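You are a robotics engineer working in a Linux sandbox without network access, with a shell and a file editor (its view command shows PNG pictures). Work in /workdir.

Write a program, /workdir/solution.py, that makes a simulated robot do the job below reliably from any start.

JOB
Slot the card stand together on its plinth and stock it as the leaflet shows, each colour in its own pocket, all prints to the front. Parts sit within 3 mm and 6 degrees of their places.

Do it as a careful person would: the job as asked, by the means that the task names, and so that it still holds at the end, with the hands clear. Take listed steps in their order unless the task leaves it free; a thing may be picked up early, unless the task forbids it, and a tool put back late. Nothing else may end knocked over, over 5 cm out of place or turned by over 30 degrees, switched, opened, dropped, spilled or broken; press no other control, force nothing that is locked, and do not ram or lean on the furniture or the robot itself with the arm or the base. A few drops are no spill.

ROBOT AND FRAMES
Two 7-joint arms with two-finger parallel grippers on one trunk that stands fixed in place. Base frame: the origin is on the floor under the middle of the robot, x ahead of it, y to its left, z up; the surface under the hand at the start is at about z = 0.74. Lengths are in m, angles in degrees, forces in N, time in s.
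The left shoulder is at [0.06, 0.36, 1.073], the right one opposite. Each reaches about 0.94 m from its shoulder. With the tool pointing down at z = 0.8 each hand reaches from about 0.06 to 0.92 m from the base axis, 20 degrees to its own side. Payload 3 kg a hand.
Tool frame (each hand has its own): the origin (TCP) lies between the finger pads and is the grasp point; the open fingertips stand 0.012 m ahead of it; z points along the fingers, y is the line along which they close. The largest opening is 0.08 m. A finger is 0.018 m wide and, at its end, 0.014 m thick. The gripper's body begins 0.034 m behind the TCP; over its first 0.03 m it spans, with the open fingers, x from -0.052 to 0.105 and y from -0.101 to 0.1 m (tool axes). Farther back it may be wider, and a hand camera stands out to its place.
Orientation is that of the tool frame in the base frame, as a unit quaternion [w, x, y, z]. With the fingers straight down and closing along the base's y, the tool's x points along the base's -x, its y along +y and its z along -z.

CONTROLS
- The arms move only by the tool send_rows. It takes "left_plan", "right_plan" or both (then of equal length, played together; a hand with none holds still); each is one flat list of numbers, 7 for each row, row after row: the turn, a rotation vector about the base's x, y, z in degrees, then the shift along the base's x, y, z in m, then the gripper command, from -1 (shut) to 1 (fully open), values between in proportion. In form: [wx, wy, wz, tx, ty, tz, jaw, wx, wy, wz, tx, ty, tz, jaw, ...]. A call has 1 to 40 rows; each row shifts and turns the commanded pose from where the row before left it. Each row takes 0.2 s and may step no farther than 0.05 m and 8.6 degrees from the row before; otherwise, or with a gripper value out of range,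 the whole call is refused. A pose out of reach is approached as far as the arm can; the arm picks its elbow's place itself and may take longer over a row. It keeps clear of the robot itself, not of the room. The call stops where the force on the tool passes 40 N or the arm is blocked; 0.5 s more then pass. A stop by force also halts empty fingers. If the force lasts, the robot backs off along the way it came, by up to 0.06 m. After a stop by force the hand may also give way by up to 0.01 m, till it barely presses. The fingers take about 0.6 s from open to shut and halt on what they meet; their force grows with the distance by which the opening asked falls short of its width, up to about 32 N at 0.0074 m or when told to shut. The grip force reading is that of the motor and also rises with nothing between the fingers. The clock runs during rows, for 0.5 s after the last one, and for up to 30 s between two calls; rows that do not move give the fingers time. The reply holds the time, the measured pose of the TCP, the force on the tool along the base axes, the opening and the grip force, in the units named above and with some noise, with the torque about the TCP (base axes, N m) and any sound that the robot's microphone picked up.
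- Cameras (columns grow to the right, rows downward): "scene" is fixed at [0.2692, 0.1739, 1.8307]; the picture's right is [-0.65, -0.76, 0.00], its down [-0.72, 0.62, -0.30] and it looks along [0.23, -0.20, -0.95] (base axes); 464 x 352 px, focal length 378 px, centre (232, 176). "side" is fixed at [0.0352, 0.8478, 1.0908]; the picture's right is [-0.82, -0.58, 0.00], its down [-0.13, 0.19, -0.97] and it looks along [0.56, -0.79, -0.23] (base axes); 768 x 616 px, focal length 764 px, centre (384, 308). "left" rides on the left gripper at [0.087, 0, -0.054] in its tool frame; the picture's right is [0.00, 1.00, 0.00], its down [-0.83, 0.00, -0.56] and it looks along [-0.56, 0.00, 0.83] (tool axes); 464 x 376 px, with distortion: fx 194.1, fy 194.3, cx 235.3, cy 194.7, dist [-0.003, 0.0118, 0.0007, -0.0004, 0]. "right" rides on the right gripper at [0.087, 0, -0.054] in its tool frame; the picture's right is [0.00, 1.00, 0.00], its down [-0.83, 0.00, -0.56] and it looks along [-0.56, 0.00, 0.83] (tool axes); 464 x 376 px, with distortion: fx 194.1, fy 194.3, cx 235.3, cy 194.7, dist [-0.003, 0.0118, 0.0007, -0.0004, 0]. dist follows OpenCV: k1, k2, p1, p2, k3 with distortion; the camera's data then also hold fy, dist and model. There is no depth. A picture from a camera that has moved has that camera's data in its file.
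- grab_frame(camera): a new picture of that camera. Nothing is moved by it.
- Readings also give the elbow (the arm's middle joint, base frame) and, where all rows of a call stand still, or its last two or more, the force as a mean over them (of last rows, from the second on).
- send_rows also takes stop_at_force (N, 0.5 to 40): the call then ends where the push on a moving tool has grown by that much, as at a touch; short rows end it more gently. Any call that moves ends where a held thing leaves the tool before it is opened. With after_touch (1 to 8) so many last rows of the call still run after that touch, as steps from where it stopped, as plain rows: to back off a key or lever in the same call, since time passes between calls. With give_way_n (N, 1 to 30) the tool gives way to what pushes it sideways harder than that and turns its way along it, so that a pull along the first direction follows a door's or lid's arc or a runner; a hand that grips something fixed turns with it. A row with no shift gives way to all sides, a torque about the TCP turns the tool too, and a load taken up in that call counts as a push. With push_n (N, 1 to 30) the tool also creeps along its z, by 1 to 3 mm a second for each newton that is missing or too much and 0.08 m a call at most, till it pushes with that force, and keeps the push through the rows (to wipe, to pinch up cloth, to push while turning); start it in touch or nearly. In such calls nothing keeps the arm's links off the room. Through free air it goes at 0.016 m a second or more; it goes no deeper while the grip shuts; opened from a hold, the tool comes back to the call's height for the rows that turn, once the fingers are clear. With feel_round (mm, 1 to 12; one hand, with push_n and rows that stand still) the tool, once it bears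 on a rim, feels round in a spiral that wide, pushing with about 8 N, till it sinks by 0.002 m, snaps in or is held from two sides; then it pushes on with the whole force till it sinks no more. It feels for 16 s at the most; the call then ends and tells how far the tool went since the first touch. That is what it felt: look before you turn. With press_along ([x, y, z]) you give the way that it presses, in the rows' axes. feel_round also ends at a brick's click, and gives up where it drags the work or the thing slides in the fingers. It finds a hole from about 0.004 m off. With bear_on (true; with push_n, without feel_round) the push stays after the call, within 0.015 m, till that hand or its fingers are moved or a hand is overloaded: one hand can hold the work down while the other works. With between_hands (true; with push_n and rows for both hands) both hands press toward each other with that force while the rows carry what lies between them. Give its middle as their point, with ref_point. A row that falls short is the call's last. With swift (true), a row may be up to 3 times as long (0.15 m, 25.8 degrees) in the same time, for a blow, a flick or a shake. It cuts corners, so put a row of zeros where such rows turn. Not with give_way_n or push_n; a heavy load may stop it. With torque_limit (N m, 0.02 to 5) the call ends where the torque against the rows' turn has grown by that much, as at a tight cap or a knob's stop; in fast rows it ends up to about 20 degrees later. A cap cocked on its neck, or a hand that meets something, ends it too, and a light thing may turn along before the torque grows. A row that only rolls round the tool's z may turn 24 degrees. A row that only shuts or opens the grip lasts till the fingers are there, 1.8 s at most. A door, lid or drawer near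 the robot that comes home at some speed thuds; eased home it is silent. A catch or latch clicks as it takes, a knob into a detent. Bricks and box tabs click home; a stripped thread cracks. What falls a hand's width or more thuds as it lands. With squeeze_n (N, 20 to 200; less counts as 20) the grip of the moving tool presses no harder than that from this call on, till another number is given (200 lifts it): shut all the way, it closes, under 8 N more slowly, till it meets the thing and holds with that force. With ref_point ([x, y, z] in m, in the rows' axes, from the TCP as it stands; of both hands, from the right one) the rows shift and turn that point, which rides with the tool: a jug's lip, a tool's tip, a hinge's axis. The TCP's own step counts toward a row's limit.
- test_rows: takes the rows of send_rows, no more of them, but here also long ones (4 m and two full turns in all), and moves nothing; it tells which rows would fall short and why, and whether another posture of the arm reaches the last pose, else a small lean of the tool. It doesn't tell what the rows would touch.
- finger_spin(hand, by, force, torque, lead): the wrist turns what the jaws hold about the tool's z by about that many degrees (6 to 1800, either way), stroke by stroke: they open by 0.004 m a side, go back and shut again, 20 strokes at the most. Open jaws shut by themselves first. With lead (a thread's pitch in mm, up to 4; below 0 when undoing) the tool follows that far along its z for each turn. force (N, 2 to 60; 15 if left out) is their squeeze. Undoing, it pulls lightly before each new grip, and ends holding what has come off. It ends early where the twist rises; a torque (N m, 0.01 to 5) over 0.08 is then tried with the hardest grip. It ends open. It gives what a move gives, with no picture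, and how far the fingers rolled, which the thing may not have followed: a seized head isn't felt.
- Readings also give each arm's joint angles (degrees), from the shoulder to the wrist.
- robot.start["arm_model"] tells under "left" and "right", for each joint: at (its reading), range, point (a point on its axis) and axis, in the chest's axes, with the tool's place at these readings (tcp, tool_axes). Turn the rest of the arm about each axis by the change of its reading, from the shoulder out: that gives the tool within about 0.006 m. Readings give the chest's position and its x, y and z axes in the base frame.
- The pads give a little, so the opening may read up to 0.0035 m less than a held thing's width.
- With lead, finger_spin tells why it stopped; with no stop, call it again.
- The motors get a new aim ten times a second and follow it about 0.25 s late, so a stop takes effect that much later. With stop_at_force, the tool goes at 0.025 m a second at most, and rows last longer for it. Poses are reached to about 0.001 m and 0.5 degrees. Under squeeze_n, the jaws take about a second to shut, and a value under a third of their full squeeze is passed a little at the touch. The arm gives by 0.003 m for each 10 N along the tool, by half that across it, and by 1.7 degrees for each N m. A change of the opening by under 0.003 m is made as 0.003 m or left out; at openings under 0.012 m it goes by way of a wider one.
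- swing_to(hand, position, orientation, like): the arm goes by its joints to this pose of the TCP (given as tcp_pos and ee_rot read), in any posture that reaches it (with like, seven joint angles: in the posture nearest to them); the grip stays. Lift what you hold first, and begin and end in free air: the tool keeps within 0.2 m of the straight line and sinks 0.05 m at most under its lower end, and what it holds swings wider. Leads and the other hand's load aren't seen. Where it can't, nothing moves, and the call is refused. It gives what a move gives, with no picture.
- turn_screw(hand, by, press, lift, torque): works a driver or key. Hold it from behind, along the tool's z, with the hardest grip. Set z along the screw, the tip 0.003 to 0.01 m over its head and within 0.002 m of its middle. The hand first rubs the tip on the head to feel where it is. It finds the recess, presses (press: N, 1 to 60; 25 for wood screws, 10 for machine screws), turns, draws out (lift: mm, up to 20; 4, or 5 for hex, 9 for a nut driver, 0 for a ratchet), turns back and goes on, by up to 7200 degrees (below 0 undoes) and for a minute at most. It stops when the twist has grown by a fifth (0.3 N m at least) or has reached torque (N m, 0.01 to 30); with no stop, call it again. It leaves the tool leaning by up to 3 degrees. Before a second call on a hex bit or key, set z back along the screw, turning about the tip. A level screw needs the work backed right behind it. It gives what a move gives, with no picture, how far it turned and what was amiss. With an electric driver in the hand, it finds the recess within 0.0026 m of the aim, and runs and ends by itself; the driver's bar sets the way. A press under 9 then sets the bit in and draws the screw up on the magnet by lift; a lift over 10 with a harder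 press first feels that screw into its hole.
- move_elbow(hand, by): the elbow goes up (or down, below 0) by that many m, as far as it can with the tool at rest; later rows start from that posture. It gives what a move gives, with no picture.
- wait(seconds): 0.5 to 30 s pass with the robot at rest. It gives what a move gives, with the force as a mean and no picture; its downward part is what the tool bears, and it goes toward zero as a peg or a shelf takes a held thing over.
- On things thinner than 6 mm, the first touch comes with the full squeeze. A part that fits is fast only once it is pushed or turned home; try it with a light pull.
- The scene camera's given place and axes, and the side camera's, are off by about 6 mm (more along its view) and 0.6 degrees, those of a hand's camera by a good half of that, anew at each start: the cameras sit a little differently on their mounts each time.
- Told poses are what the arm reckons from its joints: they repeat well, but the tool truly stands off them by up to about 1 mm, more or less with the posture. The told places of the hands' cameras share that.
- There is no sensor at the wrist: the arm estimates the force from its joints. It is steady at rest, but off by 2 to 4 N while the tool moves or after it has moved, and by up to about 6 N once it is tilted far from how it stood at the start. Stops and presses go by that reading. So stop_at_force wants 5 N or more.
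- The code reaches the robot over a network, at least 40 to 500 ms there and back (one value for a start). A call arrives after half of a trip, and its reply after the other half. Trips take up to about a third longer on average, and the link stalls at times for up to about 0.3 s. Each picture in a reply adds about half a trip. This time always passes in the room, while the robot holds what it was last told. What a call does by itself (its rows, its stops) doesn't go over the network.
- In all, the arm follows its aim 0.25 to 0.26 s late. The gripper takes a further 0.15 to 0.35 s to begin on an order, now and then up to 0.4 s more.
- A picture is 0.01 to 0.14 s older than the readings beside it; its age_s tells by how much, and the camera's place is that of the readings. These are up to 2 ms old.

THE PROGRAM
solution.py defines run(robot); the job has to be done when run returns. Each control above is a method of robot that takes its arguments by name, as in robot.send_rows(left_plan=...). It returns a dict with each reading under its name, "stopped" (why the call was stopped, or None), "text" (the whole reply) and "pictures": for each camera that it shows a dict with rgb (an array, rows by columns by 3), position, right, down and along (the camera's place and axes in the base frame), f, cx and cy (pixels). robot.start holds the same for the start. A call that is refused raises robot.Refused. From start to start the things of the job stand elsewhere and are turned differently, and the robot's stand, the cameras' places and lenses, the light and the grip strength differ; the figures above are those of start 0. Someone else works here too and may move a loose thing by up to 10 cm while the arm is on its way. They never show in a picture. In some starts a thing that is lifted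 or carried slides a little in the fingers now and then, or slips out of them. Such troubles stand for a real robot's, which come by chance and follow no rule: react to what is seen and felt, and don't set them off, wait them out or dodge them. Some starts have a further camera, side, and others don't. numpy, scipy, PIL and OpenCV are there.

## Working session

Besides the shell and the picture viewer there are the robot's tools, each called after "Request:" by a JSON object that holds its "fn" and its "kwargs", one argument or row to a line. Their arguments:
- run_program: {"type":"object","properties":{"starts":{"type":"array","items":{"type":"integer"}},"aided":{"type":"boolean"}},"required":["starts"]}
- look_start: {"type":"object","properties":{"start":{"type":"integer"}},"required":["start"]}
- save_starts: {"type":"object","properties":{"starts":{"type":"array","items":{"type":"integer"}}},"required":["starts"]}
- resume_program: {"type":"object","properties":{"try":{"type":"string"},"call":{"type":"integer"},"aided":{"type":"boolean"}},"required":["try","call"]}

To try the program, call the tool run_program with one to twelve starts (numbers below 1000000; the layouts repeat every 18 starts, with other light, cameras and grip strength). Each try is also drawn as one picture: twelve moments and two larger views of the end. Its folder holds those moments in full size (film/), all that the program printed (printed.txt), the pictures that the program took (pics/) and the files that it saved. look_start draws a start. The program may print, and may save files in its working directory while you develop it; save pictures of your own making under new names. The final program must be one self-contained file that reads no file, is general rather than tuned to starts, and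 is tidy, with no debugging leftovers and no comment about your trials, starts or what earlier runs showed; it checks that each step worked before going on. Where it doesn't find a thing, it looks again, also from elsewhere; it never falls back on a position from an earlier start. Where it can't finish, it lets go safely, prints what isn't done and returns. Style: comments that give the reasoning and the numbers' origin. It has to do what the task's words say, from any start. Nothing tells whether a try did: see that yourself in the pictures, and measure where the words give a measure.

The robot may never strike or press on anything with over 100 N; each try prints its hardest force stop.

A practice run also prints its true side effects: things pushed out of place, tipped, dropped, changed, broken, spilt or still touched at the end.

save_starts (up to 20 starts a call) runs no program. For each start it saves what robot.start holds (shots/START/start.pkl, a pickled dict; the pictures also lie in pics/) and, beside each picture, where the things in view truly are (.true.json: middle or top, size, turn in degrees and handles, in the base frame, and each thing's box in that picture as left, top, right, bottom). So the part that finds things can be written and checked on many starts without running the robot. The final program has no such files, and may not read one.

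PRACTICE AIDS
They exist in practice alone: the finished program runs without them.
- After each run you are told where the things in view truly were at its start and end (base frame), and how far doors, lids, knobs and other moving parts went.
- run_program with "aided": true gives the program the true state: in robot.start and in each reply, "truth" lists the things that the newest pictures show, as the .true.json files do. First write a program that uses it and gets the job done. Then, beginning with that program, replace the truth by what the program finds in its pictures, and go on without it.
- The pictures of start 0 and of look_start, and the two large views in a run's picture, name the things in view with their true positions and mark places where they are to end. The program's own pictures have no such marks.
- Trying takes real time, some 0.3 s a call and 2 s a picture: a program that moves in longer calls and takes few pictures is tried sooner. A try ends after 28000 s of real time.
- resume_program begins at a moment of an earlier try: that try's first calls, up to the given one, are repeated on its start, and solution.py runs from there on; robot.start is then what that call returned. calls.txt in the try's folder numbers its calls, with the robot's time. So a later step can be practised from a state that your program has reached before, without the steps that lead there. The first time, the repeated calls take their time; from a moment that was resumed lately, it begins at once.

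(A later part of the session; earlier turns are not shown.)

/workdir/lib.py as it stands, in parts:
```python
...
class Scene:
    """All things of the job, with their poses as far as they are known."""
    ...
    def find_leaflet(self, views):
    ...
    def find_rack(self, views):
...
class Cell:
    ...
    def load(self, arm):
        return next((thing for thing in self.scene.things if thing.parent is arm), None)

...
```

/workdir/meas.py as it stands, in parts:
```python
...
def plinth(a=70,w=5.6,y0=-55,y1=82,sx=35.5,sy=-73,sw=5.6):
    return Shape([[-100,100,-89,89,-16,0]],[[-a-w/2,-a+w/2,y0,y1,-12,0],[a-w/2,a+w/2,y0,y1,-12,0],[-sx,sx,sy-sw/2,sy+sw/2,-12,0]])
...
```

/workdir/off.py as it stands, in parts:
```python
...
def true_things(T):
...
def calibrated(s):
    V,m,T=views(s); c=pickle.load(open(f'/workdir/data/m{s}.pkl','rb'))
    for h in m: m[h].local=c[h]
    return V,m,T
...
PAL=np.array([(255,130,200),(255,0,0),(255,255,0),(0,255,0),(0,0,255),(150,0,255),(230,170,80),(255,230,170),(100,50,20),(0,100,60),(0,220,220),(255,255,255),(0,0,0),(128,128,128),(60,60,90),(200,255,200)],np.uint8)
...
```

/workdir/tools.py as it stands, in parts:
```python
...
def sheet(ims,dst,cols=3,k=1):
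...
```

```bash
cd /workdir && cat src/e_find.py src/f_arm.py
```

```text
# ---------------------------------------------------------------- finding things by their colours

def merits(*wanted, worth=1.0, **special):
    """What a pixel of each kind says for a surface of the wanted kinds. The ground speaks against
    it; the colour of some other thing says nothing, since that thing may stand in front."""
    table = dict.fromkeys(NAMES, 0.0)
    table.update(white=-1, pale=-0.7, brown=-1, mat=-1, other=-0.5, dark=-0.3)
    if "brown" in wanted or "white" in wanted:
        table.update(wood=-0.3)
    if "wood" in wanted or "white" in wanted:
        table.update(pale=worth / 2)  # overexposed wood, or white in warm light
    table.update(dict.fromkeys(wanted, worth), **special)
    return tuple(table.values())


class Pattern:
    """Surface points with their area normals, and the merits that hold at each."""

    def __init__(self, *patches):
        self.points = np.concatenate([p for p, _, _ in patches]).astype(np.float32)
        self.normals = np.concatenate([n for _, n, _ in patches]).astype(np.float32)
        self.tables = tuple(table for _, _, table in patches)
        self.layer = np.concatenate([np.full(len(p), i) for i, (p, _, _) in enumerate(patches)])


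def pattern_of(thing, pitch):
    points, normals = thing.shape.skin(pitch)
    if thing.shape is not PACK:
        return Pattern((points, normals, merits(thing.colour)))
    # The label is 64 x 86 mm, white with flowers in the pack's colour. White counts for it only
    # where the colour frames it ("print"), or the table would be taken for a label.
    front = normals[:, 1] < 0
    label = front & (abs(points[:, 0]) < 32 * MM) & (abs(points[:, 2]) < 43 * MM)
    tables = (merits(thing.colour, print=-0.2), merits(thing.colour, print=0.6, white=-0.5, pale=-0.4),
              merits(thing.colour, worth=0.5, print=1, white=-0.1, pale=-0.1, brown=-0.6))
    return Pattern(*[(points[part], normals[part], table)
                     for part, table in zip((~front, front & ~label, label), tables)])


def flat_patch(boxes, pitch, table, cut=()):
    """The face y = 0 of boxes on the leaflet, given as [x0, x1, z0, z1] in mm."""
    points, normals = Shape(*[[[a, b, 0, 1, c, d] for a, b, c, d in rows] for rows in (boxes, cut)]).skin(pitch)
    front = normals[:, 1] < 0
    return points[front], normals[front], table


def leaflet_pattern():
    """The bottom row of the leaflet: the finished stand on the left, the map on the right."""
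    plan, cells, stand = [63, 141, 11, 80], [70, 133, 29, 69], [-122, -82, 22, 68]
    return Pattern(flat_patch([plan], 7, merits("wood", worth=2), [cells]),
                   flat_patch([cells], 7, merits(*PACK_COLOURS, worth=3)),
                   flat_patch([stand], 10, merits(*PACK_COLOURS, "wood", "teal", "dark", "mat", "brown")),
                   flat_patch([[-200, 200, 5, 90]], 16, merits("white", worth=0.3), [plan, [-140, -65, 5, 90]]))


def rack_pattern(parts):
    """The base's bare rim, and the top 20 mm of each part, which its neighbours do not hide."""
    points, normals = RACK.skin(16)
    rim = (normals[:, 2] > 0) & ((abs(points[:, 0]) > 0.1) | (points[:, 1] < -0.1))
    patches = [(points[rim], normals[rim], merits("brown"))]
    for part in parts:
        points, normals = part.shape.skin(20)
        top = points[:, 2] > part.shape.high[2] - (60 if part.shape is CHEEK else 20) * MM
        patches.append((put(part.local, points[top]), normals[top] @ part.local[:3, :3].T, merits(part.colour)))
    return Pattern(*patches)


class Evidence:
    """Views in which the robot and the things already known no longer count."""

    def __init__(self, views, known=(), colour=None):
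        self.views, self.kinds, self.maps = views, [], {}
        for view in views:
            kinds, robot = view.kinds.copy(), view.cover(view.robot)
            for thing in known:
                own = view.shows(thing.colour, "white", "pale", "other", "dark") | (thing.shape is LEAFLET)
                kinds[view.cover(Solids([(thing.shape.hull, thing.T)])) & own] = HIDDEN
            if colour in PACK_COLOURS:
                framed = self._framed((kinds == NAMES.index(colour)) & ~robot)
                kinds[framed & ~view.shows(*PACK_COLOURS, "mat")] = NAMES.index("print")
            kinds[robot] = HIDDEN
            self.kinds.append(kinds)

    @staticmethod
    def _framed(mask):
        """The convex hulls of the mask's patches, with gaps of up to 6 pixels bridged."""
        framed = np.zeros(mask.shape, np.uint8)
        count, patches = cv2.connectedComponents(cv2.dilate(np.uint8(mask), np.ones((7, 7))))
        for i in np.nonzero(np.bincount(patches[mask], minlength=count) > 40)[0]:
            cv2.fillConvexPoly(framed, cv2.convexHull(cv2.findNonZero(np.uint8(mask & (patches == i)))), 1)
        return framed > 0

    def match(self, pattern, poses, blur):
        """For each pose, the area (m2) that bears the pattern out, less the area against it."""
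        key = pattern.tables, blur
        if key not in self.maps:
            self.maps[key] = [np.stack([cv2.GaussianBlur(np.float32(table)[kinds], (0, 0), blur)
                                        for table in pattern.tables]) for kinds in self.kinds]
        gain = np.zeros(len(poses))
        for view, layers in zip(self.views, self.maps[key]):
            C = (view.base.T @ poses).astype(np.float32)
            points = C[:, :3, :3] @ pattern.points.T + C[:, :3, 3:]
            facing = -((C[:, :3, :3] @ pattern.normals.T) * points).sum(1) / np.sqrt((points ** 2).sum(1))
            depth = np.maximum(points[:, 2], 0.01)
            u, v = [(points[:, a] / depth * view.focal[a] + view.centre[a] + 0.5).astype(np.int32) for a in (0, 1)]
            inside = (u >= 0) & (u < view.size[0]) & (v >= 0) & (v < view.size[1]) & (facing > 0)
            gain += (layers[pattern.layer, v * inside, u * inside] * facing * inside).sum(1)
        return gain

    def share(self, pattern, T):
        """Of the area that says something, the net share for the pattern; and that area per view."""
        either = copy.copy(pattern)
        either.tables = tuple(tuple(map(abs, table)) for table in pattern.tables)
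        area = self.match(either, T[None], 0.7)[0]
        return self.match(pattern, T[None], 0.7)[0] / max(area, 1e-9), area / len(self.views)

    def likely_places(self, colours, region, height, count):
        """Places in the region ((x0, x1), (y0, y1)) where most views show one of the colours."""
        x, y = np.meshgrid(*[np.arange(a, b, 0.015) for a, b in region])
        places = np.stack([x.ravel(), y.ravel(), np.full(x.size, height)], 1)
        heat, sights = np.zeros(len(places)), np.full(len(places), 1.5)  # one view alone proves little
        for view, kinds in zip(self.views, self.kinds):
            masks = np.stack([np.isin(kinds, [NAMES.index(c) for c in colours]), kinds != HIDDEN], 2)
            found = cv2.remap(cv2.GaussianBlur(np.float32(masks), (0, 0), 7),
                              np.float32(view.project(places).reshape(x.shape + (2,))), None, cv2.INTER_NEAREST)
            heat += np.sqrt(found[..., 0].ravel())
            sights += found[..., 1].ravel()
        return places[np.argsort(-heat / sights)[:count]]

    def climb(self, pattern, poses, wander, blurs, keep, loose=None):
        """The best few of the poses, each moved by trial and error to where it matches best.
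        `wander` is the spread of the first trials, about the base axes. A `loose` shape rests
        with its lowest corner between the table and the plinth's top."""
        random = np.random.default_rng(0)
        for blur in blurs:
            gain = np.concatenate([self.match(pattern, poses[i:i + 1000], blur) for i in range(0, len(poses), 1000)])
            poses = poses[np.argsort(-gain)[:keep]]
            for shrink in (1, 0.8, 0.6, 0.5):
                moves = from_twist(random.normal(size=(len(poses), 16, 6)) * wander * shrink * blur / blurs[0]
                                   * (random.random((len(poses), 16, 6)) < 0.6) * (np.arange(16) > 0)[:, None])
                trials = np.repeat(poses[:, None], 16, 1)
                trials[..., :3, :3] = moves[..., :3, :3] @ trials[..., :3, :3]
                trials[..., :3, 3] += moves[..., :3, 3]
                if loose:
                    foot = (trials[..., 2, :3] @ loose.corners.T).min(-1) + trials[..., 2, 3] - TABLE
                    trials[..., 2, 3] += np.clip(foot, 0, 16 * MM) - foot
                gain = self.match(pattern, trials.reshape(-1, 4, 4), blur).reshape(-1, 16)
                poses = trials[np.arange(len(poses)), gain.argmax(1)]
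            keep = max(keep // 2, 2)
        return poses[np.argsort(-gain.max(1))]


def every_way(places, rests, yaws):
    """Poses for all places, ways to rest (poses over a place on the ground) and yaws."""
    turned = np.array([turn("z", yaw) @ rest for rest in rests for yaw in yaws])
    poses = np.tile(turned, (len(places), 1, 1, 1))
    poses[..., :2, 3] += places[:, None, :2]
    poses[..., 2, 3] += TABLE
    return poses.reshape(-1, 4, 4)


def resting(shape, *turns):
    """The shape, turned in these ways, on the ground with its middle over the origin."""
    out = []
    for T in turns:
        corners = put(T, shape.corners)
        out.append(pose(-np.r_[put(T, shape.middle)[:2], corners[:, 2].min()]) @ T)
    return out


class Scene:
    """All things of the job, with their poses as far as they are known."""

    REGION = ((0.2, 0.92), (-0.66, 0.62))  # the table within the arms' reach

    def __init__(self):
        self.plinth = Thing("plinth", PLINTH, "wood")
        self.leaflet = Thing("leaflet", LEAFLET, "white")
        self.rack, self.tray = Thing("rack", RACK, "brown"), Thing("tray", TRAY, "brown")
        self.cheeks = [Thing(f"cheek {i + 1}", CHEEK, "wood") for i in range(2)]
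        self.boards = [Thing(f"board {i + 1}", shape, colour)
                       for i, (shape, colour) in enumerate(zip(BOARDS, ("teal", "white", "white", "teal")))]
        self.sign = Thing("price sign", SIGN, "dark")
        self.shelves = [Thing(f"shelf {i + 1}", SHELF, "wood") for i in range(3)]
        self.packs = [Thing(f"{colour} pack", PACK, colour) for colour in PACK_COLOURS]
        self.racked = [self.sign, *self.boards, *self.cheeks]  # as the rack holds them
        self.things = [self.plinth, self.leaflet, self.rack, self.tray, *self.racked, *self.shelves, *self.packs]

    def known(self, *but):
        return [thing for thing in self.things if thing.local is not None and thing not in but]

    def find_plinth(self, views):
        evidence, plinth = Evidence(views, self.known(self.plinth)), self.plinth
        places = evidence.likely_places(["wood", "pale"], self.REGION, TABLE + 0.016, 150)
        starts = every_way(places, resting(PLINTH, np.eye(4)), range(-180, 0, 30))
        best = evidence.climb(pattern_of(plinth, 16), starts, spread((12, 12, 0), (0, 0, 8)), (5, 2.5, 1.2), 8)[0]
        if evidence.share(pattern_of(plinth, 16), best)[0] < 0.5:
            return False
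        # Its outline is nearly square; only the slots tell which side is the front.
        trials = []
        for yaw in (0, 90, 180, 270):
            plinth.local = best @ turn("z", yaw)
            sight = fit(views, [plinth], {plinth: spread((8, 8, 3), (0, 0, 5))}, self.known(), (6, 4, 3, 2))
            trials.append((sight[plinth][0], yaw, plinth.local))
        plinth.local = max(trials)[2]
        return True

    def find_leaflet(self, views):
        evidence, pattern = Evidence(views, self.known(self.leaflet)), leaflet_pattern()
        # It stands on a ledge 4 mm high; the starts have the map's middle over their place.
        lean = turn("x", -30)
        rest = pose(-put(lean, np.array([102, 0, 45]) * MM) * [1, 1, 0] + [0, 0, 4 * MM]) @ lean
        places = evidence.likely_places(PACK_COLOURS + ("wood",), ((0.55, 1.05), (-0.6, 0.5)), TABLE + 0.043, 400)
        best = evidence.climb(pattern, every_way(places, [rest], (-110, -90, -70)),
                              spread((6, 6, 0), (0, 0, 2.5)), (3, 2, 1, 0.7), 12)[0]
        if evidence.share(pattern, best)[0] < 0.5:
            return False
        self.leaflet.local = best
        return True

    def read_map(self, views):
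        """The packs in the order of the map's cells, or None if the views leave a doubt."""
        evidence, gains = Evidence(views), np.zeros((6, 6))
        for (i, (x, z)), (j, pack) in itertools.product(enumerate(MAP_CELLS), enumerate(self.packs)):
            only = tuple(float(name == pack.colour) for name in NAMES)
            cell = Pattern(flat_patch([[x - 11, x + 11, z - 3, z + 3]], 3, only))
            gains[i, j] = evidence.match(cell, self.leaflet.T[None], 0.7)[0]
        order = gains.argmax(1)
        clear = len(set(order)) == 6 and (gains.max(1) > 0.6 * gains.sum(1)).all()
        return [self.packs[j] for j in order] if clear else None

    def find_rack(self, views):
        evidence, rack = Evidence(views, self.known(self.rack, *self.racked)), self.rack
        for i, part in enumerate(self.racked):  # 45 mm apart, the cheeks' tall ends to the right
            part.parent, part.local = rack, shift(0, 45 * (i - 3), 8) @ turn("z", -90 * (part.shape is CHEEK))
        pattern = rack_pattern(self.racked)
        places = evidence.likely_places(["teal", "brown"], self.REGION, TABLE + 0.03, 900)[::3]
        starts = every_way(places, resting(RACK, np.eye(4)), range(-150, -29, 15))
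        rack.local = evidence.climb(pattern, starts, spread((10, 10, 0), (0, 0, 5)), (5, 3, 1.5, 0.7), 16)[0]
        shown = [rack, *self.racked]
        sight = fit(views, shown, {rack: spread((5, 5, 1), (0, 0, 2))}, self.known(), (4, 3, 2, 1.5))
        found = np.median([share for share, _ in sight.values()]) > 0.5
        for thing in shown[::-1]:
            thing.local, thing.parent = thing.T if found else None, None
        return found

    def find_tray(self, views):
        evidence, pattern = Evidence(views, self.known(self.tray)), pattern_of(self.tray, 22)
        # The floor is brown too, so the search keeps to where the shelves and packs lie.
        middle = np.median([thing.T[:2, 3] for thing in self.shelves + self.packs if thing.local is not None], 0)
        places = evidence.likely_places(["brown"], middle[:, None] + [-0.15, 0.15], TABLE + 0.008, 150)
        starts = every_way(places, resting(TRAY, np.eye(4)), range(-180, 0, 30))
        self.tray.local = evidence.climb(pattern, starts, spread((15, 15, 0), (0, 0, 6)), (6, 3, 1.5), 8)[0]
        fit(views, [self.tray], {self.tray: spread((10, 10, 0), (0, 0, 3))}, self.known(), (8, 5, 3, 2))

    def find_loose(self, thing, views, region=REGION):
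        """Looks for a part that stands or lies anywhere in the region; says whether it is there."""
        others, middle = self.known(thing, self.tray, self.rack), pose(thing.shape.middle)
        rests = resting(thing.shape, np.eye(4), turn("x", 90), turn("x", -90))
        if thing.shape is PACK:
            rests += resting(PACK, turn("y", 90))
        coarse, fine = pattern_of(thing, 16), pattern_of(thing, 7)
        before = thing.local, thing.parent
        for _ in range(3):
            evidence = Evidence(views, others, thing.colour)
            places = np.concatenate([evidence.likely_places([thing.colour, "print"], region, TABLE + height, 35)
                                     for height in (0.02, 0.06)])
            starts = raised(every_way(places, rests, range(0, 360, 20)), 4)
            rough = evidence.climb(coarse, starts, spread((7, 7, 3), (5, 5, 9)), (4, 3), 24, thing.shape)[:6]
            both_ways = np.concatenate([rough, rough @ middle @ turn("z", 180) @ inv(middle)])
            best = evidence.climb(fine, both_ways, spread(2.5, 3), (2, 1.3, 0.7), 6, thing.shape)[0]
            thing.local, thing.parent = best, None
            edges, count = fit(views, [thing], {thing: spread(4, 5)}, self.known(), (3, 2, 1.5, 1.5))[thing]
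            # True finds have over 0.55 of their area and of their edges, false ones under 0.4.
            if evidence.share(fine, thing.T)[0] > 0.4 and edges > 0.5 and count > 25:
                return True
            others.append(copy.copy(thing))  # something else of that colour: look past it
        thing.local, thing.parent = before
        return False


# ---------------------------------------------------------------- moving one arm

class Trouble(Exception):
    """A step did not work out; the text says how."""


class Arm(Link):
    """Keeps the commanded pose of one hand, since rows are steps from that pose."""

    parent = None

    def __init__(self, robot, name, readings):
        self.robot, self.name, self.readings = robot, name, readings
        chest = pose(readings["chest position"], np.array(readings["chest axes"]).T)
        self.model = Kinematics(robot.start["arm_model"][name], chest)
        self.aim = self.tool
        self.opening = self.gap  # asked, in mm
        self.mount = Mount()

    @property
    def tool(self):
        w, x, y, z = self.readings[self.name + "_ee_rot"]
        return pose(self.readings[self.name + "_tcp_pos"], Rotation.from_quat([x, y, z, w]).as_matrix())

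    local = tool

    @property
    def joints(self):
        return np.array(self.readings[self.name + "_joint angles"]) * DEG

    @property
    def gap(self):
        return self.readings[self.name + "_finger_gap"] / MM

    @property
    def force(self):
        return np.array(self.readings[self.name + "_ft_force"])

    def rows(self, poses, **options):
        """One row for each pose. Returns why the arm stopped early, or None."""
        for first in range(0, len(poses), 40):
            plan, passed = [], [self.aim]
            for T in poses[first:first + 40]:
                # The robot rounds rows to four decimals; the aim follows the rounded steps.
                spin = Rotation.from_matrix(T[:3, :3] @ self.aim[:3, :3].T).as_rotvec(degrees=True).round(4)
                step = (T[:3, 3] - self.aim[:3, 3]).round(4)
                self.aim = pose(self.aim[:3, 3] + step,
                                Rotation.from_rotvec(spin, degrees=True).as_matrix() @ self.aim[:3, :3])
                passed.append(self.aim)
                plan += [*spin, *step, min(self.opening / 40 - 1, 1)]
            reply = self.robot.send_rows(**{self.name + "_plan": [float(v) for v in plan]}, **options)
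            self.readings.update(reply)
            why = reply["stopped"] or next((str(v) for k, v in reply.items() if "out of reach" in k), None)
            if why:
                self.aim = self._aim_after_stop(passed, why)
                return why
        return None

    def _aim_after_stop(self, passed, why):
        """After a touch the aim lies on the rows' line, after other stops at the tool."""
        if "row's line" not in why:
            return self.tool
        line = [between(A, B, s) for A, B in zip(passed, passed[1:]) for s in np.linspace(0, 1, 21)]
        return min(line, key=lambda T: np.hypot(*apart(T, self.tool)))

    def line(self, *goals, step=30, **options):
        """Straight through the goals, at `step` mm and at most 8 degrees a row."""
        poses, here = [], self.aim
        for goal in goals:
            mm, degrees = apart(here, goal)
            count = int(max(mm / step, degrees / min(8, step))) + 1
            poses += [between(here, goal, (i + 1) / count) for i in range(count)]
            here = goal
        return self.rows(poses, **options)

    def arrive(self, goal, tries=4):
        """Onto a pose to about 0.2 mm. The joints stick by up to 0.7 mm, but alike each time if
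        they come the same way; so the tool comes in from above and aside, and allows for its miss."""
        aim = goal
        for _ in range(tries):
            wide = turn("z", 0.8) @ raised(aim, 10) @ turn("z", 2)
            why = self.rows([between(self.aim, wide, 0.5), wide, between(wide, raised(aim, 4), 0.7),
                             raised(aim, 4), raised(aim, 2), aim])
            miss = to_twist(inv(goal) @ self.tool)
            if why or (np.linalg.norm((goal[:3, :3] @ miss[:3])[:2]) < 0.2 * MM and max(abs(miss[3:])) < 0.15 * DEG):
                return why
            aim = self.aim @ from_twist(-miss)
        return None

    def jaws(self, opening, **options):
        self.opening = opening
        self.rows([self.aim], **options)

    def swing(self, goal, posture):
        """By the joints to a pose. Returns why that failed, or None."""
        x, y, z, w = Rotation.from_matrix(goal[:3, :3]).as_quat()
        try:
            reply = self.robot.swing_to(hand=self.name, position=goal[:3, 3].tolist(),
                                        orientation=[float(v) for v in (w, x, y, z)],
                                        like=(posture / DEG).tolist())
        except self.robot.Refused as refusal:
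            return str(refusal)
        self.readings.update(reply)
        self.aim = goal if not reply["stopped"] and max(apart(goal, self.tool)) < 3 else self.tool
        return reply["stopped"]
```

```bash
cd /workdir && cat src/g_cell.py src/h_plan.py; cat t.py off.py build.py tools.py
```

```text
# ---------------------------------------------------------------- moving and looking with both arms

TABLE_BOX = boxes_mm([[-500, 2000, -2000, 2000, 0, TABLE / MM]])
OWN_PALM = boxes_mm([[-44, 30, -101, 101, -60, -32]])  # what a hand's camera sees of its palm


def hand_boxes(gap):
    return np.r_[PALM, finger_boxes(gap)]


def back(T, mm):
    """The tool drawn back along its fingers."""
    return T @ shift(z=-mm)


def viewing(point, yaw, tilt, distance):
    """The tool pose whose camera has the point 12 degrees off its axis, clear of the fingers."""
    tool = turn("z", yaw) @ turn("y", tilt) @ DOWN
    sight = (tool @ CAMERA @ turn("x", 12))[:3, 2]
    return pose(point - sight * distance - put(tool, CAMERA[:3, 3])) @ tool


class Cell:
    """The robot in its scene."""

    def __init__(self, robot):
        self.robot, self.readings, self.scene = robot, dict(robot.start), Scene()
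        self.left, self.right = self.arms = [Arm(robot, name, self.readings) for name in HANDS]

    def other(self, arm):
        return self.left if arm is self.right else self.right

    def load(self, arm):
        return next((thing for thing in self.scene.things if thing.parent is arm), None)

    def obstacles(self, *but):
        """The table and the things on it. Until they are found, the things count as a block as
        high as the leaflet, the tallest of them."""
        standing = [thing for thing in self.scene.known(*but) if thing.parent not in self.arms]
        unknown = 0 if self.scene.leaflet in standing else 270
        return Solids([(TABLE_BOX, shift(z=unknown))] + [(thing.shape.boxes, thing.T) for thing in standing])

    def room_to_things(self, arm, postures, obstacles):
        """How far (mm) the arm, its hand and its load stay from the obstacles."""
        tools, load = arm.model.chain(postures)[0], self.load(arm)
        balls, radii = arm.model.balls(postures)
        room = np.minimum(obstacles.clearance(hand_boxes(arm.gap), tools),
                          (obstacles.to_points(balls).min(2) - radii).min(1))
        return (np.minimum(room, obstacles.clearance(load.shape.hull, tools @ load.local)) if load else room) / MM

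    def room_between(self, arm, postures, other_posture):
        """How far (mm) the arm in each posture stays from the other arm in one posture."""
        other, load = self.other(arm), self.load(arm)
        tools, other_tool = arm.model.chain(postures)[0], other.model.chain(other_posture)[0][0]
        balls, radii = arm.model.balls(postures)
        other_balls = other.model.balls(other_posture)[0][0]
        other_hand = Solids([(hand_boxes(80), other_tool)] + [
            (thing.shape.hull, other_tool @ thing.local) for thing in self.scene.things if thing.parent is other])
        seen_from_tool = np.einsum("nji,nbj->nbi", tools[:, :3, :3], other_balls - tools[:, None, :3, 3])
        rooms = [(np.linalg.norm(balls[:, :, None] - other_balls, axis=3) - radii[:, None] - radii).min((1, 2)),
                 (other_hand.to_points(balls).min(2) - radii).min(1),
                 (Solids([(hand_boxes(80), np.eye(4))]).to_points(seen_from_tool).min(2) - radii).min(1),
                 other_hand.clearance(hand_boxes(80), tools)]
        if load:
            rooms.append(other_hand.clearance(load.shape.hull, tools @ load.local))
        return np.min(rooms, 0) / MM

    def _route(self, arm, goal, posture):
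        """Up, across by the joints, and down again, as low as is clear: two postures, or None."""
        lifts = np.array([0, 25, 55, 90, 130, 180, 240])
        obstacles, other_posture, ends = self.obstacles(), self.other(arm).joints, []
        for T, seed in ((arm.aim, arm.joints), (goal, posture)):
            postures, reach = arm.model.solve([raised(T, lift) for lift in lifts], seed)
            free = (reach > 0) & ((self.room_between(arm, postures, other_posture) > 8) | (lifts == 0))
            ends.append(postures[:np.argmin(np.r_[free, False])])
        for i, j in sorted(np.ndindex(len(ends[0]), len(ends[1])), key=lambda ij: sum(lifts[list(ij)])):
            shares = np.linspace(0, 1, int(abs(ends[0][i] - ends[1][j]).max() / (2 * DEG)) + 5)
            path = ends[0][i] + (ends[1][j] - ends[0][i]) * shares[:, None]
            # The joints lag unevenly at speed, so the way needs more room than its ends.
            tcp = arm.model.chain(path)[0][:, :3, 3]
            away = np.linalg.norm(tcp[:, None] - tcp[[0, -1]], axis=2).min(1) / MM
            needed = np.minimum(8 + away / 4, 25)
            if ((self.room_to_things(arm, path, obstacles) > needed).all()
                    and (self.room_between(arm, path, other_posture) > needed).all()):
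                return raised(arm.aim, lifts[i]), path, raised(goal, lifts[j])
        return None

    def _swing(self, arm, path, goal):
        """swing_to keeps to the direct way only if that strays little, so long ways are halved."""
        tools = arm.model.chain(path)[0]
        tcp, half = tools[:, :3, 3], len(path) // 2
        stray = np.linalg.norm(tcp - np.linspace(tcp[0], tcp[-1], len(tcp)), axis=1).max()
        if len(path) > 8 and (stray > 0.12 or tcp[:, 2].min() < tcp[[0, -1], 2].min() - 0.03):
            return self._swing(arm, path[:half + 1], tools[half]) or self._swing(arm, path[half:], goal)
        return arm.swing(goal, path[-1])

    def travel(self, arm, goal):
        """Through free air to a pose; the other arm makes way if it must."""
        postures, reach = arm.model.solve(goal)
        if reach[0] < 0:
            raise Trouble(f"the {arm.name} hand does not reach there")
        route = self._route(arm, goal, postures[0])
        if not route and not self.is_parked(self.other(arm)) and apart(goal, self.parking(arm))[0] > 1:
            self.park(self.other(arm))
            route = self._route(arm, goal, postures[0])
        if not route and apart(goal, self.ready(arm))[0] > 1 and apart(arm.aim, self.ready(arm))[0] > 5:
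            self.travel(arm, self.ready(arm))
            route = self._route(arm, goal, postures[0])
        if not route:
            raise Trouble(f"no free way for the {arm.name} hand")
        up, path, above = route
        why = (apart(arm.aim, up)[0] > 1 and arm.line(up, step=40)) or self._swing(arm, path, above) \
            or (apart(above, goal)[0] > 1 and arm.line(goal, step=40))
        if why:
            raise Trouble(f"the {arm.name} arm was stopped on its way ({why})")

    @staticmethod
    def ready(arm):
        return pose([0.45, 0.36 * arm.model.side, 1.1]) @ DOWN

    @staticmethod
    def parking(arm):
        return pose([0.34, 0.56 * arm.model.side, 1.1]) @ DOWN

    def is_parked(self, arm):
        return apart(arm.tool, self.parking(arm))[0] < 20

    def park(self, arm):
        if not self.is_parked(arm):
            self.travel(arm, self.parking(arm))

    def shoot(self, arm):
        """A picture from a hand's camera."""
        other, wider = self.other(arm), np.array([-2, 2]) * MM
        balls, radii = other.model.balls(other.joints)
        robot = Solids([(np.r_[OWN_PALM, finger_boxes(arm.gap) + wider], arm.tool),
                        (hand_boxes(other.gap) + 1.5 * wider, other.tool)]
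                       + [(np.tile([-0.8 * r, 0.8 * r], (1, 3, 1)), pose(p)) for p, r in zip(balls[0], radii)])
        return View(self.robot.grab_frame(camera=arm.name)["pictures"][arm.name], arm.mount, robot)

    def viewpoint(self, arm, points, distance, merit=None, beside=None):
        """The best tool pose to see the points from, or None. `merit` rates the directions from
        them to the camera, and `beside` lists postures that the other arm is going to take."""
        middle = points.mean(0)
        tools = np.array([viewing(middle, yaw, tilt, distance + more) for yaw in range(-120, 121, 20)
                          for tilt in (15, 0, -15, -30) for more in (0, 0.04, 0.08, 0.13)])
        postures, reach = arm.model.solve(tools)
        tools, postures, reach = tools[reach > 8], postures[reach > 8], reach[reach > 8]
        if not len(tools):
            return None
        obstacles, other = self.obstacles(), self.other(arm)
        free = self.room_to_things(arm, postures, obstacles) > 20
        for posture in [] if beside is None else beside:
            free &= self.room_between(arm, postures, posture) > 25
        hiding = [obstacles] + [Solids([(hand_boxes(30), T)]) for T in
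                                ([] if beside is None else other.model.chain(beside[0])[0])]
        scores = np.full(len(tools), -np.inf)
        for i in np.nonzero(free)[0]:
            sight = put(tools[i], CAMERA[:3, 3]) - middle
            seen = ~np.any([solids.hide(points, middle + sight) for solids in hiding], 0)
            effort = abs(postures[i] - arm.joints).max() / np.pi + max(0, 25 - reach[i]) / 50
            scores[i] = (2 * seen.mean() - 5 * np.linalg.norm(sight) - 0.4 * effort
                         + (merit(sight / np.linalg.norm(sight)) if merit else 0))
        return tools[scores.argmax()] if free.any() else None

    def look_at(self, arm, points, distance, merit=None):
        tool = self.viewpoint(arm, points, distance, merit)
        if tool is None:
            raise Trouble(f"the {arm.name} camera cannot get a view")
        self.travel(arm, tool)
        return self.shoot(arm)

    def look_round(self, arm, points, distance, count):
        """Several views, from directions as far apart as the arm allows."""
        views, sights = [], []
        for _ in range(count):
            views.append(self.look_at(arm, points, distance,
                                      lambda d: 1.5 * min([np.linalg.norm(d - s) for s in sights] + [0.9])))
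            sights.append((views[-1].eye - points.mean(0)) / np.linalg.norm(views[-1].eye - points.mean(0)))
        return views


def outline(thing, T=None):
    """Points just off a thing's surface, to judge how much of it a camera would see."""
    points, normals = thing.shape.skin(45)
    return put(thing.T if T is None else T, points + np.sign(normals) * MM)


# ---------------------------------------------------------------- choosing grasps

Grasp = collections.namedtuple("Grasp", "T width cost")  # the tool in the part's frame; mm
Move = collections.namedtuple("Move", "cost arm grasp goal opening release")


@functools.lru_cache(maxsize=None)
def grasps_for(shape):
    """Ways to hold a part. The fingers close along its x or y axis, and lean about that axis.
    The pads reach 12 mm past the TCP, so a TCP level with an edge still has 12 mm of hold."""
    top = shape.high[2] / MM
    if shape is CHEEK:  # by the third step, the nearest to its middle that the palm allows
        ways = [("x", 5, (0, 36, STEP_TOP[3] - depth), 0, -depth / 20) for depth in (12, 7)]
    elif shape is SIGN:  # by its ends, as a hand round its faces would foul the boards
        ways = [("x", 70, (0, 0, top - depth), lean, abs(lean) / 60 - depth / 20)
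                for depth in (10, 6, 2) for lean in (0, 15, -15, 25, -25, 35, -35, 45, -45)]
    elif shape is SHELF:  # by its divider
        ways = [("x", 5, (0, 0, top - depth), lean, abs(lean) / 60 - depth / 20)
                for depth in (12, 7, 2) for lean in (0, 12, -12, 22, -22, 32, -32)]
    elif shape is PACK:  # by its faces, or else across its 76 mm, which the jaws just clear
        ways = [("y", 24, (x, 0, z), lean, abs(x) / 60 + max(abs(z) - 38, 0) / 25)
                for x in (0, 14, -14, 28, -28) for z in (49.5, 44, 37, 25, 0, -25, -37)
                for lean in range(-165, 181, 15)]
        ways += [("x", 76, (0, y, z), lean, 1 + abs(y) / 12 + abs(z) / 80)
                 for y in (0, 5, -5, 9, -9) for z in (40, 25, 0, -25, -40) for lean in range(-165, 181, 15)]
    else:
        ways = [("y", 5, (0, 0, top - depth), 0, -depth / 20) for depth in (11, 7, 4, 1, -1)]
    grasps = [Grasp(shift(*point) @ turn(axis, lean) @ turn("z", flip + 90 * (axis == "x")) @ DOWN, width, cost)
              for axis, width, point, lean, cost in ways for flip in (0, 180)]
    room = Solids([(shape.boxes, np.eye(4))]).clearance(PALM, [grasp.T for grasp in grasps])
    return [grasp for grasp, mm in zip(grasps, room / MM) if mm > 4]


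def rate(arm, tools, widths, obstacles, plays):
    """For tool poses round a part: a cost (infinite if the hand cannot come, open and lift there)
    and the best opening, which exceeds the part's width by one of the `plays`."""
    costs, openings = np.full(len(tools), np.inf), np.zeros(len(tools))
    steep = -tools[:, 2, 2] > np.cos(63 * DEG)
    for width, play in itertools.product(np.unique(widths), plays):
        opening, some = min(width + play, 80), np.nonzero(steep & (widths == width))[0]
        room = np.full(len(some), 40.0)
        for stage in (lambda T: T, lambda T: back(T, 18), lambda T: back(T, 45), lambda T: raised(T, 30)):
            if len(some):
                room = np.minimum(room, obstacles.clearance(hand_boxes(opening), stage(tools[some]), 0.012) / MM)
                some, room = some[room > 1], room[room > 1]
        cost = 3 / room + 3 / (opening - width)
        better = cost < costs[some]
        costs[some[better]], openings[some[better]] = cost[better], opening
    some = np.nonzero(costs < np.inf)[0]
    if len(some):
        postures, reach = arm.model.solve(tools[some])
        for stage in (back(tools[some], 50), raised(tools[some], 60)):
            reach = np.minimum(reach, arm.model.solve(stage, postures)[1])
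        balls, radii = arm.model.balls(postures)
        free = (reach > 3) & ((obstacles.to_points(balls).min(2) - radii).min(1) > 0.01)
        costs[some] += np.where(free, 6 / np.maximum(reach, 3) + 1.5 * (1 + tools[some, 2, 2]), np.inf)
    return costs, openings


def moves(arm, thing, start, goals, obstacles, extra=0):
    """The moves of a part from `start` to one of the goals in one grasp, the best first."""
    grasps = grasps_for(thing.shape)
    holds, widths = np.array([g.T for g in grasps]), np.array([g.width for g in grasps])
    goals = np.asarray(goals)
    suits = (-(goals[:, None, 2, :3] * holds[:, :3, 2]).sum(2) > np.cos(63 * DEG)).any(0)
    costs, openings = np.full(len(grasps), np.inf), np.zeros(len(grasps))
    costs[suits], openings[suits] = rate(arm, start @ holds[suits], widths[suits], obstacles, (18, 10, 6))
    costs += [g.cost for g in grasps]
    best = [i for i in np.argsort(costs)[:max(3000 // len(goals), 24)] if costs[i] < np.inf]
    if not best:
        return []
    pairs = np.array(list(itertools.product(best, range(len(goals)))))
    more, releases = rate(arm, goals[pairs[:, 1]] @ holds[pairs[:, 0]], widths[pairs[:, 0]], obstacles, (10, 6))
    total = costs[pairs[:, 0]] + more + np.broadcast_to(extra, len(goals))[pairs[:, 1]]
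    return [Move(total[k], arm, grasps[pairs[k, 0]], goals[pairs[k, 1]], openings[pairs[k, 0]], releases[k])
            for k in np.argsort(total)[:200] if total[k] < np.inf]


def seats():
    """Where the flat parts and the shelves belong, in the plinth's frame and in the leaflet's
    order, and then the six pockets."""
    level = [z - SLOT_DEPTH for z in STEP_TOP[1:4]]
    rows = [CHEEK_Y + (a + b) / 2 for a, b in zip(NOTCH_Y, NOTCH_Y[1:])]
    return ([shift(x, CHEEK_Y, -SLOT_DEPTH) for x in (CHEEK_X, -CHEEK_X)]
            + [shift(0, CHEEK_Y + y, floor - BOARD_NOTCH - SLOT_DEPTH) for y, floor in zip(NOTCH_Y, NOTCH_FLOOR)]
            + [shift(0, y, z) for y, z in zip(rows, level)] + [shift(0, SIGN_Y, -SLOT_DEPTH)]
            + [shift(x, y, z + 55) for y, z in zip(rows, level) for x in (-44, 44)])


from off import *
import time
print(len(grasps_for(PACK)))
for s in range(18):
    C=fake_cell(s); S=C.scene; t0=time.time(); o=[s]
    for p in S.packs:
        if abs(p.T[2,2])>.9 and p.T[2,2]<0: p.local=p.local@turn('y',180)
    parts=S.cheeks+S.boards+sorted(S.shelves,key=lambda t:t.T[0,3])+[S.sign]+[S.packs[i] for i in (0,2,4,1,3,5)]
    for t,seat in zip(parts,seats()):
        arm=C.left if t in S.racked else C.right; G=S.plinth.T@seat
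        M=moves(arm,t,t.T,[G]+([G@turn('z',180)] if t in S.boards+S.shelves else []),C.obstacles(t))
        if M:
            m=M[0]; T=m.goal@m.grasp.T; o+=['%s:%.1f/%d/%d'%(t.name[:2],m.cost,np.degrees(np.arccos(-T[2,2])),t.shape.high[2]*1e3-m.grasp.T[2,3]*1e3+.01)]
        else: o+=[t.name[:2]+':--']
        t.local=G
    print(*o,round(time.time()-t0,1))
from lib import *
from tools import *
np.set_printoptions(precision=2,suppress=True,linewidth=170)
def tool_of(st,h):
    w,x,y,z=st[h+'_ee_rot']; return pose(st[h+'_tcp_pos'],Rotation.from_quat([x,y,z,w]).as_matrix())
HAND_MASK=boxes_mm([[-44,30,-101,101,-60,-32]])
def views(s):
    L,T,M=pickle.load(open(f'/workdir/data/c{s}.pkl','rb')); mounts={h:Mount() for h in HANDS}; V=[]
    for h,p,st in L:
        g=finger_boxes(80)+np.array([-2,2])*MM
        v=View(p,mounts[h],Solids([(np.r_[g,HAND_MASK],tool_of(st,h))])); v.hand=h; V.append(v)
    return V,mounts,T
def true_things(T):
    out=[];pk=iter(['pink','yellow','blue','red','green']); b=iter(range(4))
    for t in T:
        n=t['name']; P=pose(t['centre'])@turn('z',t['yaw'])
        if 'plinth' in n: th=Thing('plinth',PLINTH,'wood')
        elif 'sign' in n: th=Thing('sign',SIGN,'dark')
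        elif 'board' in n: i=next(b); th=Thing(f'board{i}',BOARDS[i],'teal' if i in(0,3) else 'white')
        elif 'cheek' in n: th=Thing('cheek',CHEEK,'wood'); P=P@turn('z',-90)
        elif 'shelf' in n: th=Thing('shelf',SHELF,'wood')
        else: c=next(pk); th=Thing(c,PACK,c)
        th.local=P@pose(-th.shape.middle); th.tilt=t['tilt']; out.append(th)
    return out
def draw(v,things,k=2,scene=None):
    im=cv2.resize(np.clip(v.rgb,0,255).astype(np.uint8),None,fx=k,fy=k,interpolation=cv2.INTER_CUBIC); S=solids_of(scene or things)
    for t in things:
        P,n=v.edge_samples(t,S,1.5)
        for u in v.project(put(t.T,P)):
            x,y=np.round((u+.5)*k-.5).astype(int); im[y,x]=(255,0,255); im[y,x+1]=(255,0,255)
            if k>2: im[y+1,x:x+2]=(255,0,255)
    return im
def calibrated(s):
    V,m,T=views(s); c=pickle.load(open(f'/workdir/data/m{s}.pkl','rb'))
    for h in m: m[h].local=c[h]
    return V,m,T
def at(v,P,img=None):
    u=v.project(P).astype(np.float32); ok=(u>3).all(1)&(u<np.array(v.size)-4).all(1)
    return cv2.remap(v.rgb if img is None else img,u[None],None,cv2.INTER_LINEAR)[0],ok
def ortho(v,T,xr,yr,k,plane='xy'):
    x,y=np.meshgrid(np.arange(xr[0],xr[1],1/k),np.arange(yr[1],yr[0],-1/k))
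    P=np.stack([x,y,0*x] if plane=='xy' else [x,0*x,y],-1)/1000
    return np.clip(cv2.remap(v.rgb,v.project(put(T,P)).astype(np.float32),None,cv2.INTER_CUBIC),0,255).astype(np.uint8)
from core0 import grid
PAL=np.array([(255,130,200),(255,0,0),(255,255,0),(0,255,0),(0,0,255),(150,0,255),(230,170,80),(255,230,170),(100,50,20),(0,100,60),(0,220,220),(255,255,255),(0,0,0),(128,128,128),(60,60,90),(200,255,200)],np.uint8)
class Fake:
    class Refused(Exception): pass
    def __init__(s,n): s.start=load(n)
def fake_cell(s):
    C=Cell(Fake(s)); P=pickle.load(open(f'/workdir/data/s{s}.pkl','rb'))
    for t in C.scene.things: t.local=P.get(t.name)
    return C
import sys,glob
src=''.join(open(f).read() for f in sorted(glob.glob('/workdir/src/[a-z]_*.py'))).rstrip()+'\n'
open('/workdir/lib.py','w').write(src)
if len(sys.argv)>1: src+='\n\n'+open(sys.argv[1]).read()
open('/workdir/solution.py','w').write(src)
import pickle, json, numpy as np, cv2
from PIL import Image
def load(s): return pickle.load(open(f'/workdir/shots/{s}/start.pkl','rb'))
def truth(s,c='scene'): return json.load(open(f'/workdir/shots/{s}/pics/000_{c}.true.json'))['things']
def crop(src,dst,box=None,k=3):
    im=Image.open(src) if isinstance(src,str) else Image.fromarray(src)
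    if box: im=im.crop(box)
    im=im.resize((int(im.width*k),int(im.height*k)),Image.LANCZOS); im.save(dst)
def sheet(ims,dst,cols=3,k=1):
    ims=[np.array(Image.open(i).convert('RGB')) if isinstance(i,str) else i for i in ims]
    ims=[cv2.resize(i,None,fx=k,fy=k,interpolation=cv2.INTER_CUBIC if k>1 else cv2.INTER_AREA) if k!=1 else i for i in ims]
    h=max(i.shape[0] for i in ims); w=max(i.shape[1] for i in ims)
    rows=(len(ims)+cols-1)//cols
    o=np.zeros((rows*h,cols*w,3),np.uint8)
    for n,i in enumerate(ims):
        r,c=divmod(n,cols); o[r*h:r*h+i.shape[0],c*w:c*w+i.shape[1]]=i
    Image.fromarray(o).save(dst)
```

View /workdir/start0/pics/000_scene.png

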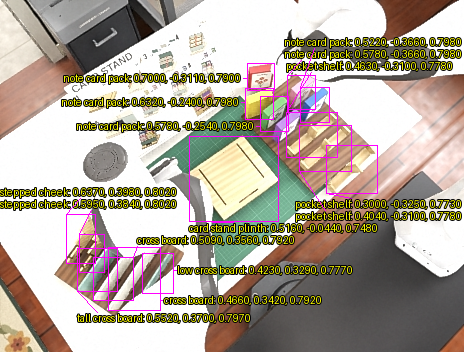

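View /workdir/start0/pics/000_side.png

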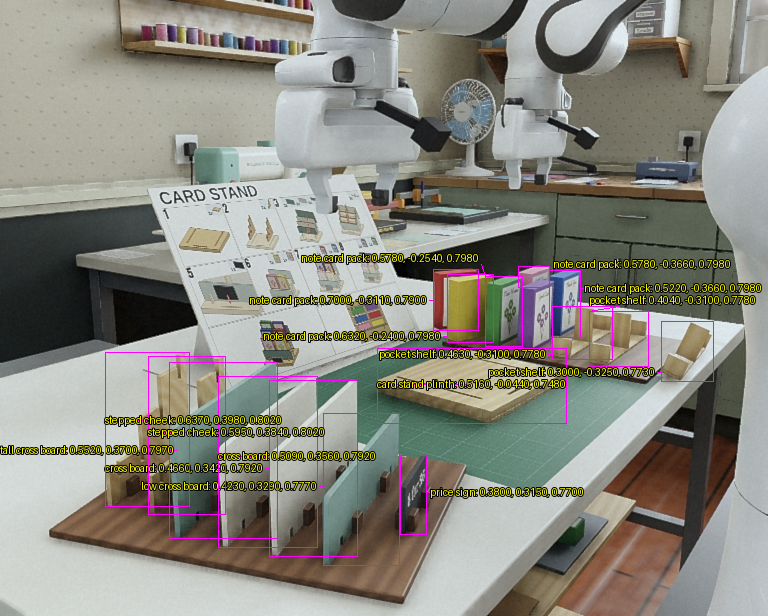

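```bash
cd /workdir && cat t_det.py det.sh x_collect.py; python -c "
import pickle
for s in range(18):
    P=pickle.load(open(f'data/s{s}.pkl','rb')); print(s,[k for k,v in P.items() if v is None], len(P))
"
```

```text
from off import *
import time,sys
def err(A,B,sym):
    return min((np.round(apart(A,B@S),1).tolist() for S in sym),key=lambda e:e[1])
I=[np.eye(4)]; Z=I+[turn('z',180)]
for s in eval(sys.argv[1]):
    V,m,T=calibrated(s); th=true_things(T); S=Scene(); t0=time.time(); o=[s]
    cal={h:m[h].local for h in m}
    for h in m: m[h].local=np.eye(4)
    ok=S.find_plinth([V[3],V[4],V[2]]); o+=['P',ok and err(th[0].T,S.plinth.T,I)]
    for h in m: m[h].local=cal[h]
    S.plinth.local=th[0].T
    fit(V[5:9],[S.plinth],{S.plinth:spread(8,3)},S.known(),(8,6,3,2))
    ok=S.find_leaflet(V[:9]); o+=['L',ok and (np.round(S.leaflet.T[:2,3],2).tolist(),round(heading(S.leaflet.T)))]
    mp=ok and S.read_map(V); o+=[mp and ''.join(p.colour[0] for p in mp)]
    ok=S.find_rack(V[9:12]); o+=['R',ok and err(th[3].T,S.boards[1].T,I)]; o+=[round(time.time()-t0,1)]
    o=[s]
    for p in S.packs+S.shelves:
        ok=S.find_loose(p,V[:9])
        if not ok: o+=[p.name+' MISSING']; continue
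        q=(1,0,(1,)); c=put(p.T,p.shape.middle)
        d,t=min(((np.linalg.norm(put(t.T,t.shape.middle)-c),t) for t in th if t.shape is p.shape),key=lambda a:a[0])
        tilt=np.degrees(np.arccos(abs(p.T[2,2])))
        o+=[('%s %.2f %.1f %.2f|'%(p.name[:2],q[0],q[1]*1e3,q[2][0]) if min(q[0],q[2][0])<.7 else p.name[:2])+('' if p.colour=='purple' or d<.004 and abs(tilt-min(t.tilt,180-t.tilt))<2 else '**%.0f %.0f/%d**'%(d*1e3,tilt,t.tilt))]
    S.find_tray(V[:5])
    print('   ',*o,np.round(S.tray.T[:2,3],3),round(time.time()-t0,1))
    pickle.dump({t.name:t.T for t in S.known()},open(f'data/s{s}.pkl','wb'))
    sheet([draw(V[i],S.known(),1) for i in (0,1,2,3,9,11)],f'v/d{s}.png',3)
export OMP_NUM_THREADS=1 OPENBLAS_NUM_THREADS=1; python3 t_det.py 'range(0,9)' > v/o1.txt 2>&1 & python3 t_det.py 'range(9,18)' > v/o2.txt 2>&1; wait; cat v/o1.txt v/o2.txt
import pickle,time
def eye(cam,yaw,tilt):
    R=turn('z',yaw)@turn('y',tilt)@DOWN
    return pose(np.array(cam)-R[:3,:3]@CAMERA[:3,3])@R
def eye_at(at,yaw,tilt,d):
    R=turn('z',yaw)@turn('y',tilt)@DOWN; C=R@CAMERA
    v=C[:3,2]-0.22*C[:3,1]; v/=np.linalg.norm(v)
    return eye(np.array(at)-v*d,yaw,tilt)
def run(robot):
    rd=dict(robot.start); A={h:Arm(robot,h,rd) for h in HANDS}; log=[]
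    P=[t for t in robot.start['truth'] if 'plinth' in t['name']][0]; at=np.array(P['centre'])+[0,0,.008]
    def go(h,T,shot=True):
        a=A[h]; q,room=a.model.solve(T); t0=rd['time_s']; t=time.time()
        why=a.swing(T,q[0])
        print(h,np.round(q[0]/DEG),round(room[0]),'dq',round(abs(a.joints-q[0]).max()/DEG,1),np.round(apart(T,a.tool),2),round(rd['time_s']-t0,1),round(time.time()-t,1),why)
        if shot:
            p=robot.grab_frame(camera=h)['pictures'][h]
            log.append((h,p,{k:v for k,v in rd.items() if k not in('truth','pictures','text','arm_model')}))
    for h in HANDS: A[h].line(pose(np.r_[A[h].aim[:2,3],1.1])@DOWN)
    go('left',pose([0.3,0.55,1.1])@DOWN,False)
    for c,yaw,t in [((0.36,-0.36,1.16),0,8),((0.62,-0.48,1.16),0,15),((0.66,-0.2,1.16),0,15),((0.5,-0.02,1.15),0,0),((0.33,-0.1,1.15),0,5)]: go('right',eye(c,yaw,t))
    for yaw,t,d in [(0,0,.23),(0,25,.23),(75,10,.24),(-40,10,.25)]: go('right',eye_at(at,yaw,t,d))
    go('right',eye((0.5,-0.2,1.15),0,0),False)
    go('right',pose([0.3,-0.55,1.1])@DOWN,False)
    for c,yaw,t in [((0.34,0.36,1.16),0,8),((0.62,0.42,1.16),0,15),((0.5,0.12,1.15),0,0)]: go('left',eye(c,yaw,t))
    for yaw,t,d in [(0,0,.23),(0,25,.23),(-90,10,.24),(-45,0,.24)]: go('left',eye_at(at,yaw,t,d))
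    pickle.dump((log,robot.start['truth'],robot.start['arm_model']),open('log.pkl','wb'))
0 [] 20
1 [] 20
2 [] 12
3 [] 20
4 [] 20
5 [] 20
6 [] 20
7 [] 20
8 [] 20
9 [] 20
10 [] 20
11 [] 20
12 [] 20
13 [] 20
14 [] 20
15 [] 20
16 [] 20
17 [] 20
```

```bash
cd /workdir && python build.py && cat > t2.py <<'E'
from off import *
s=2
V,m,T=calibrated(s); th=true_things(T); S=Scene()
S.plinth.local=th[0].T
print(S.find_leaflet(V[:9]))
print(S.find_rack(V[9:12]))
print([ (t['name'],t['centre'],t['yaw']) for t in T if 'board' in t['name']])
sheet([np.uint8(V[i].rgb.clip(0,255)) for i in (9,10,11)]+[PAL[V[i].kinds] for i in (9,10,11)],'v/a.png',3)
E
python t2.py
```

```text
True
False
[('low cross board', [0.522, 0.298, 0.777], -70.0), ('cross board', [0.564, 0.314, 0.792], -70.0), ('cross board', [0.607, 0.329, 0.792], -70.0), ('tall cross board', [0.649, 0.344, 0.797], -70.0)]
```

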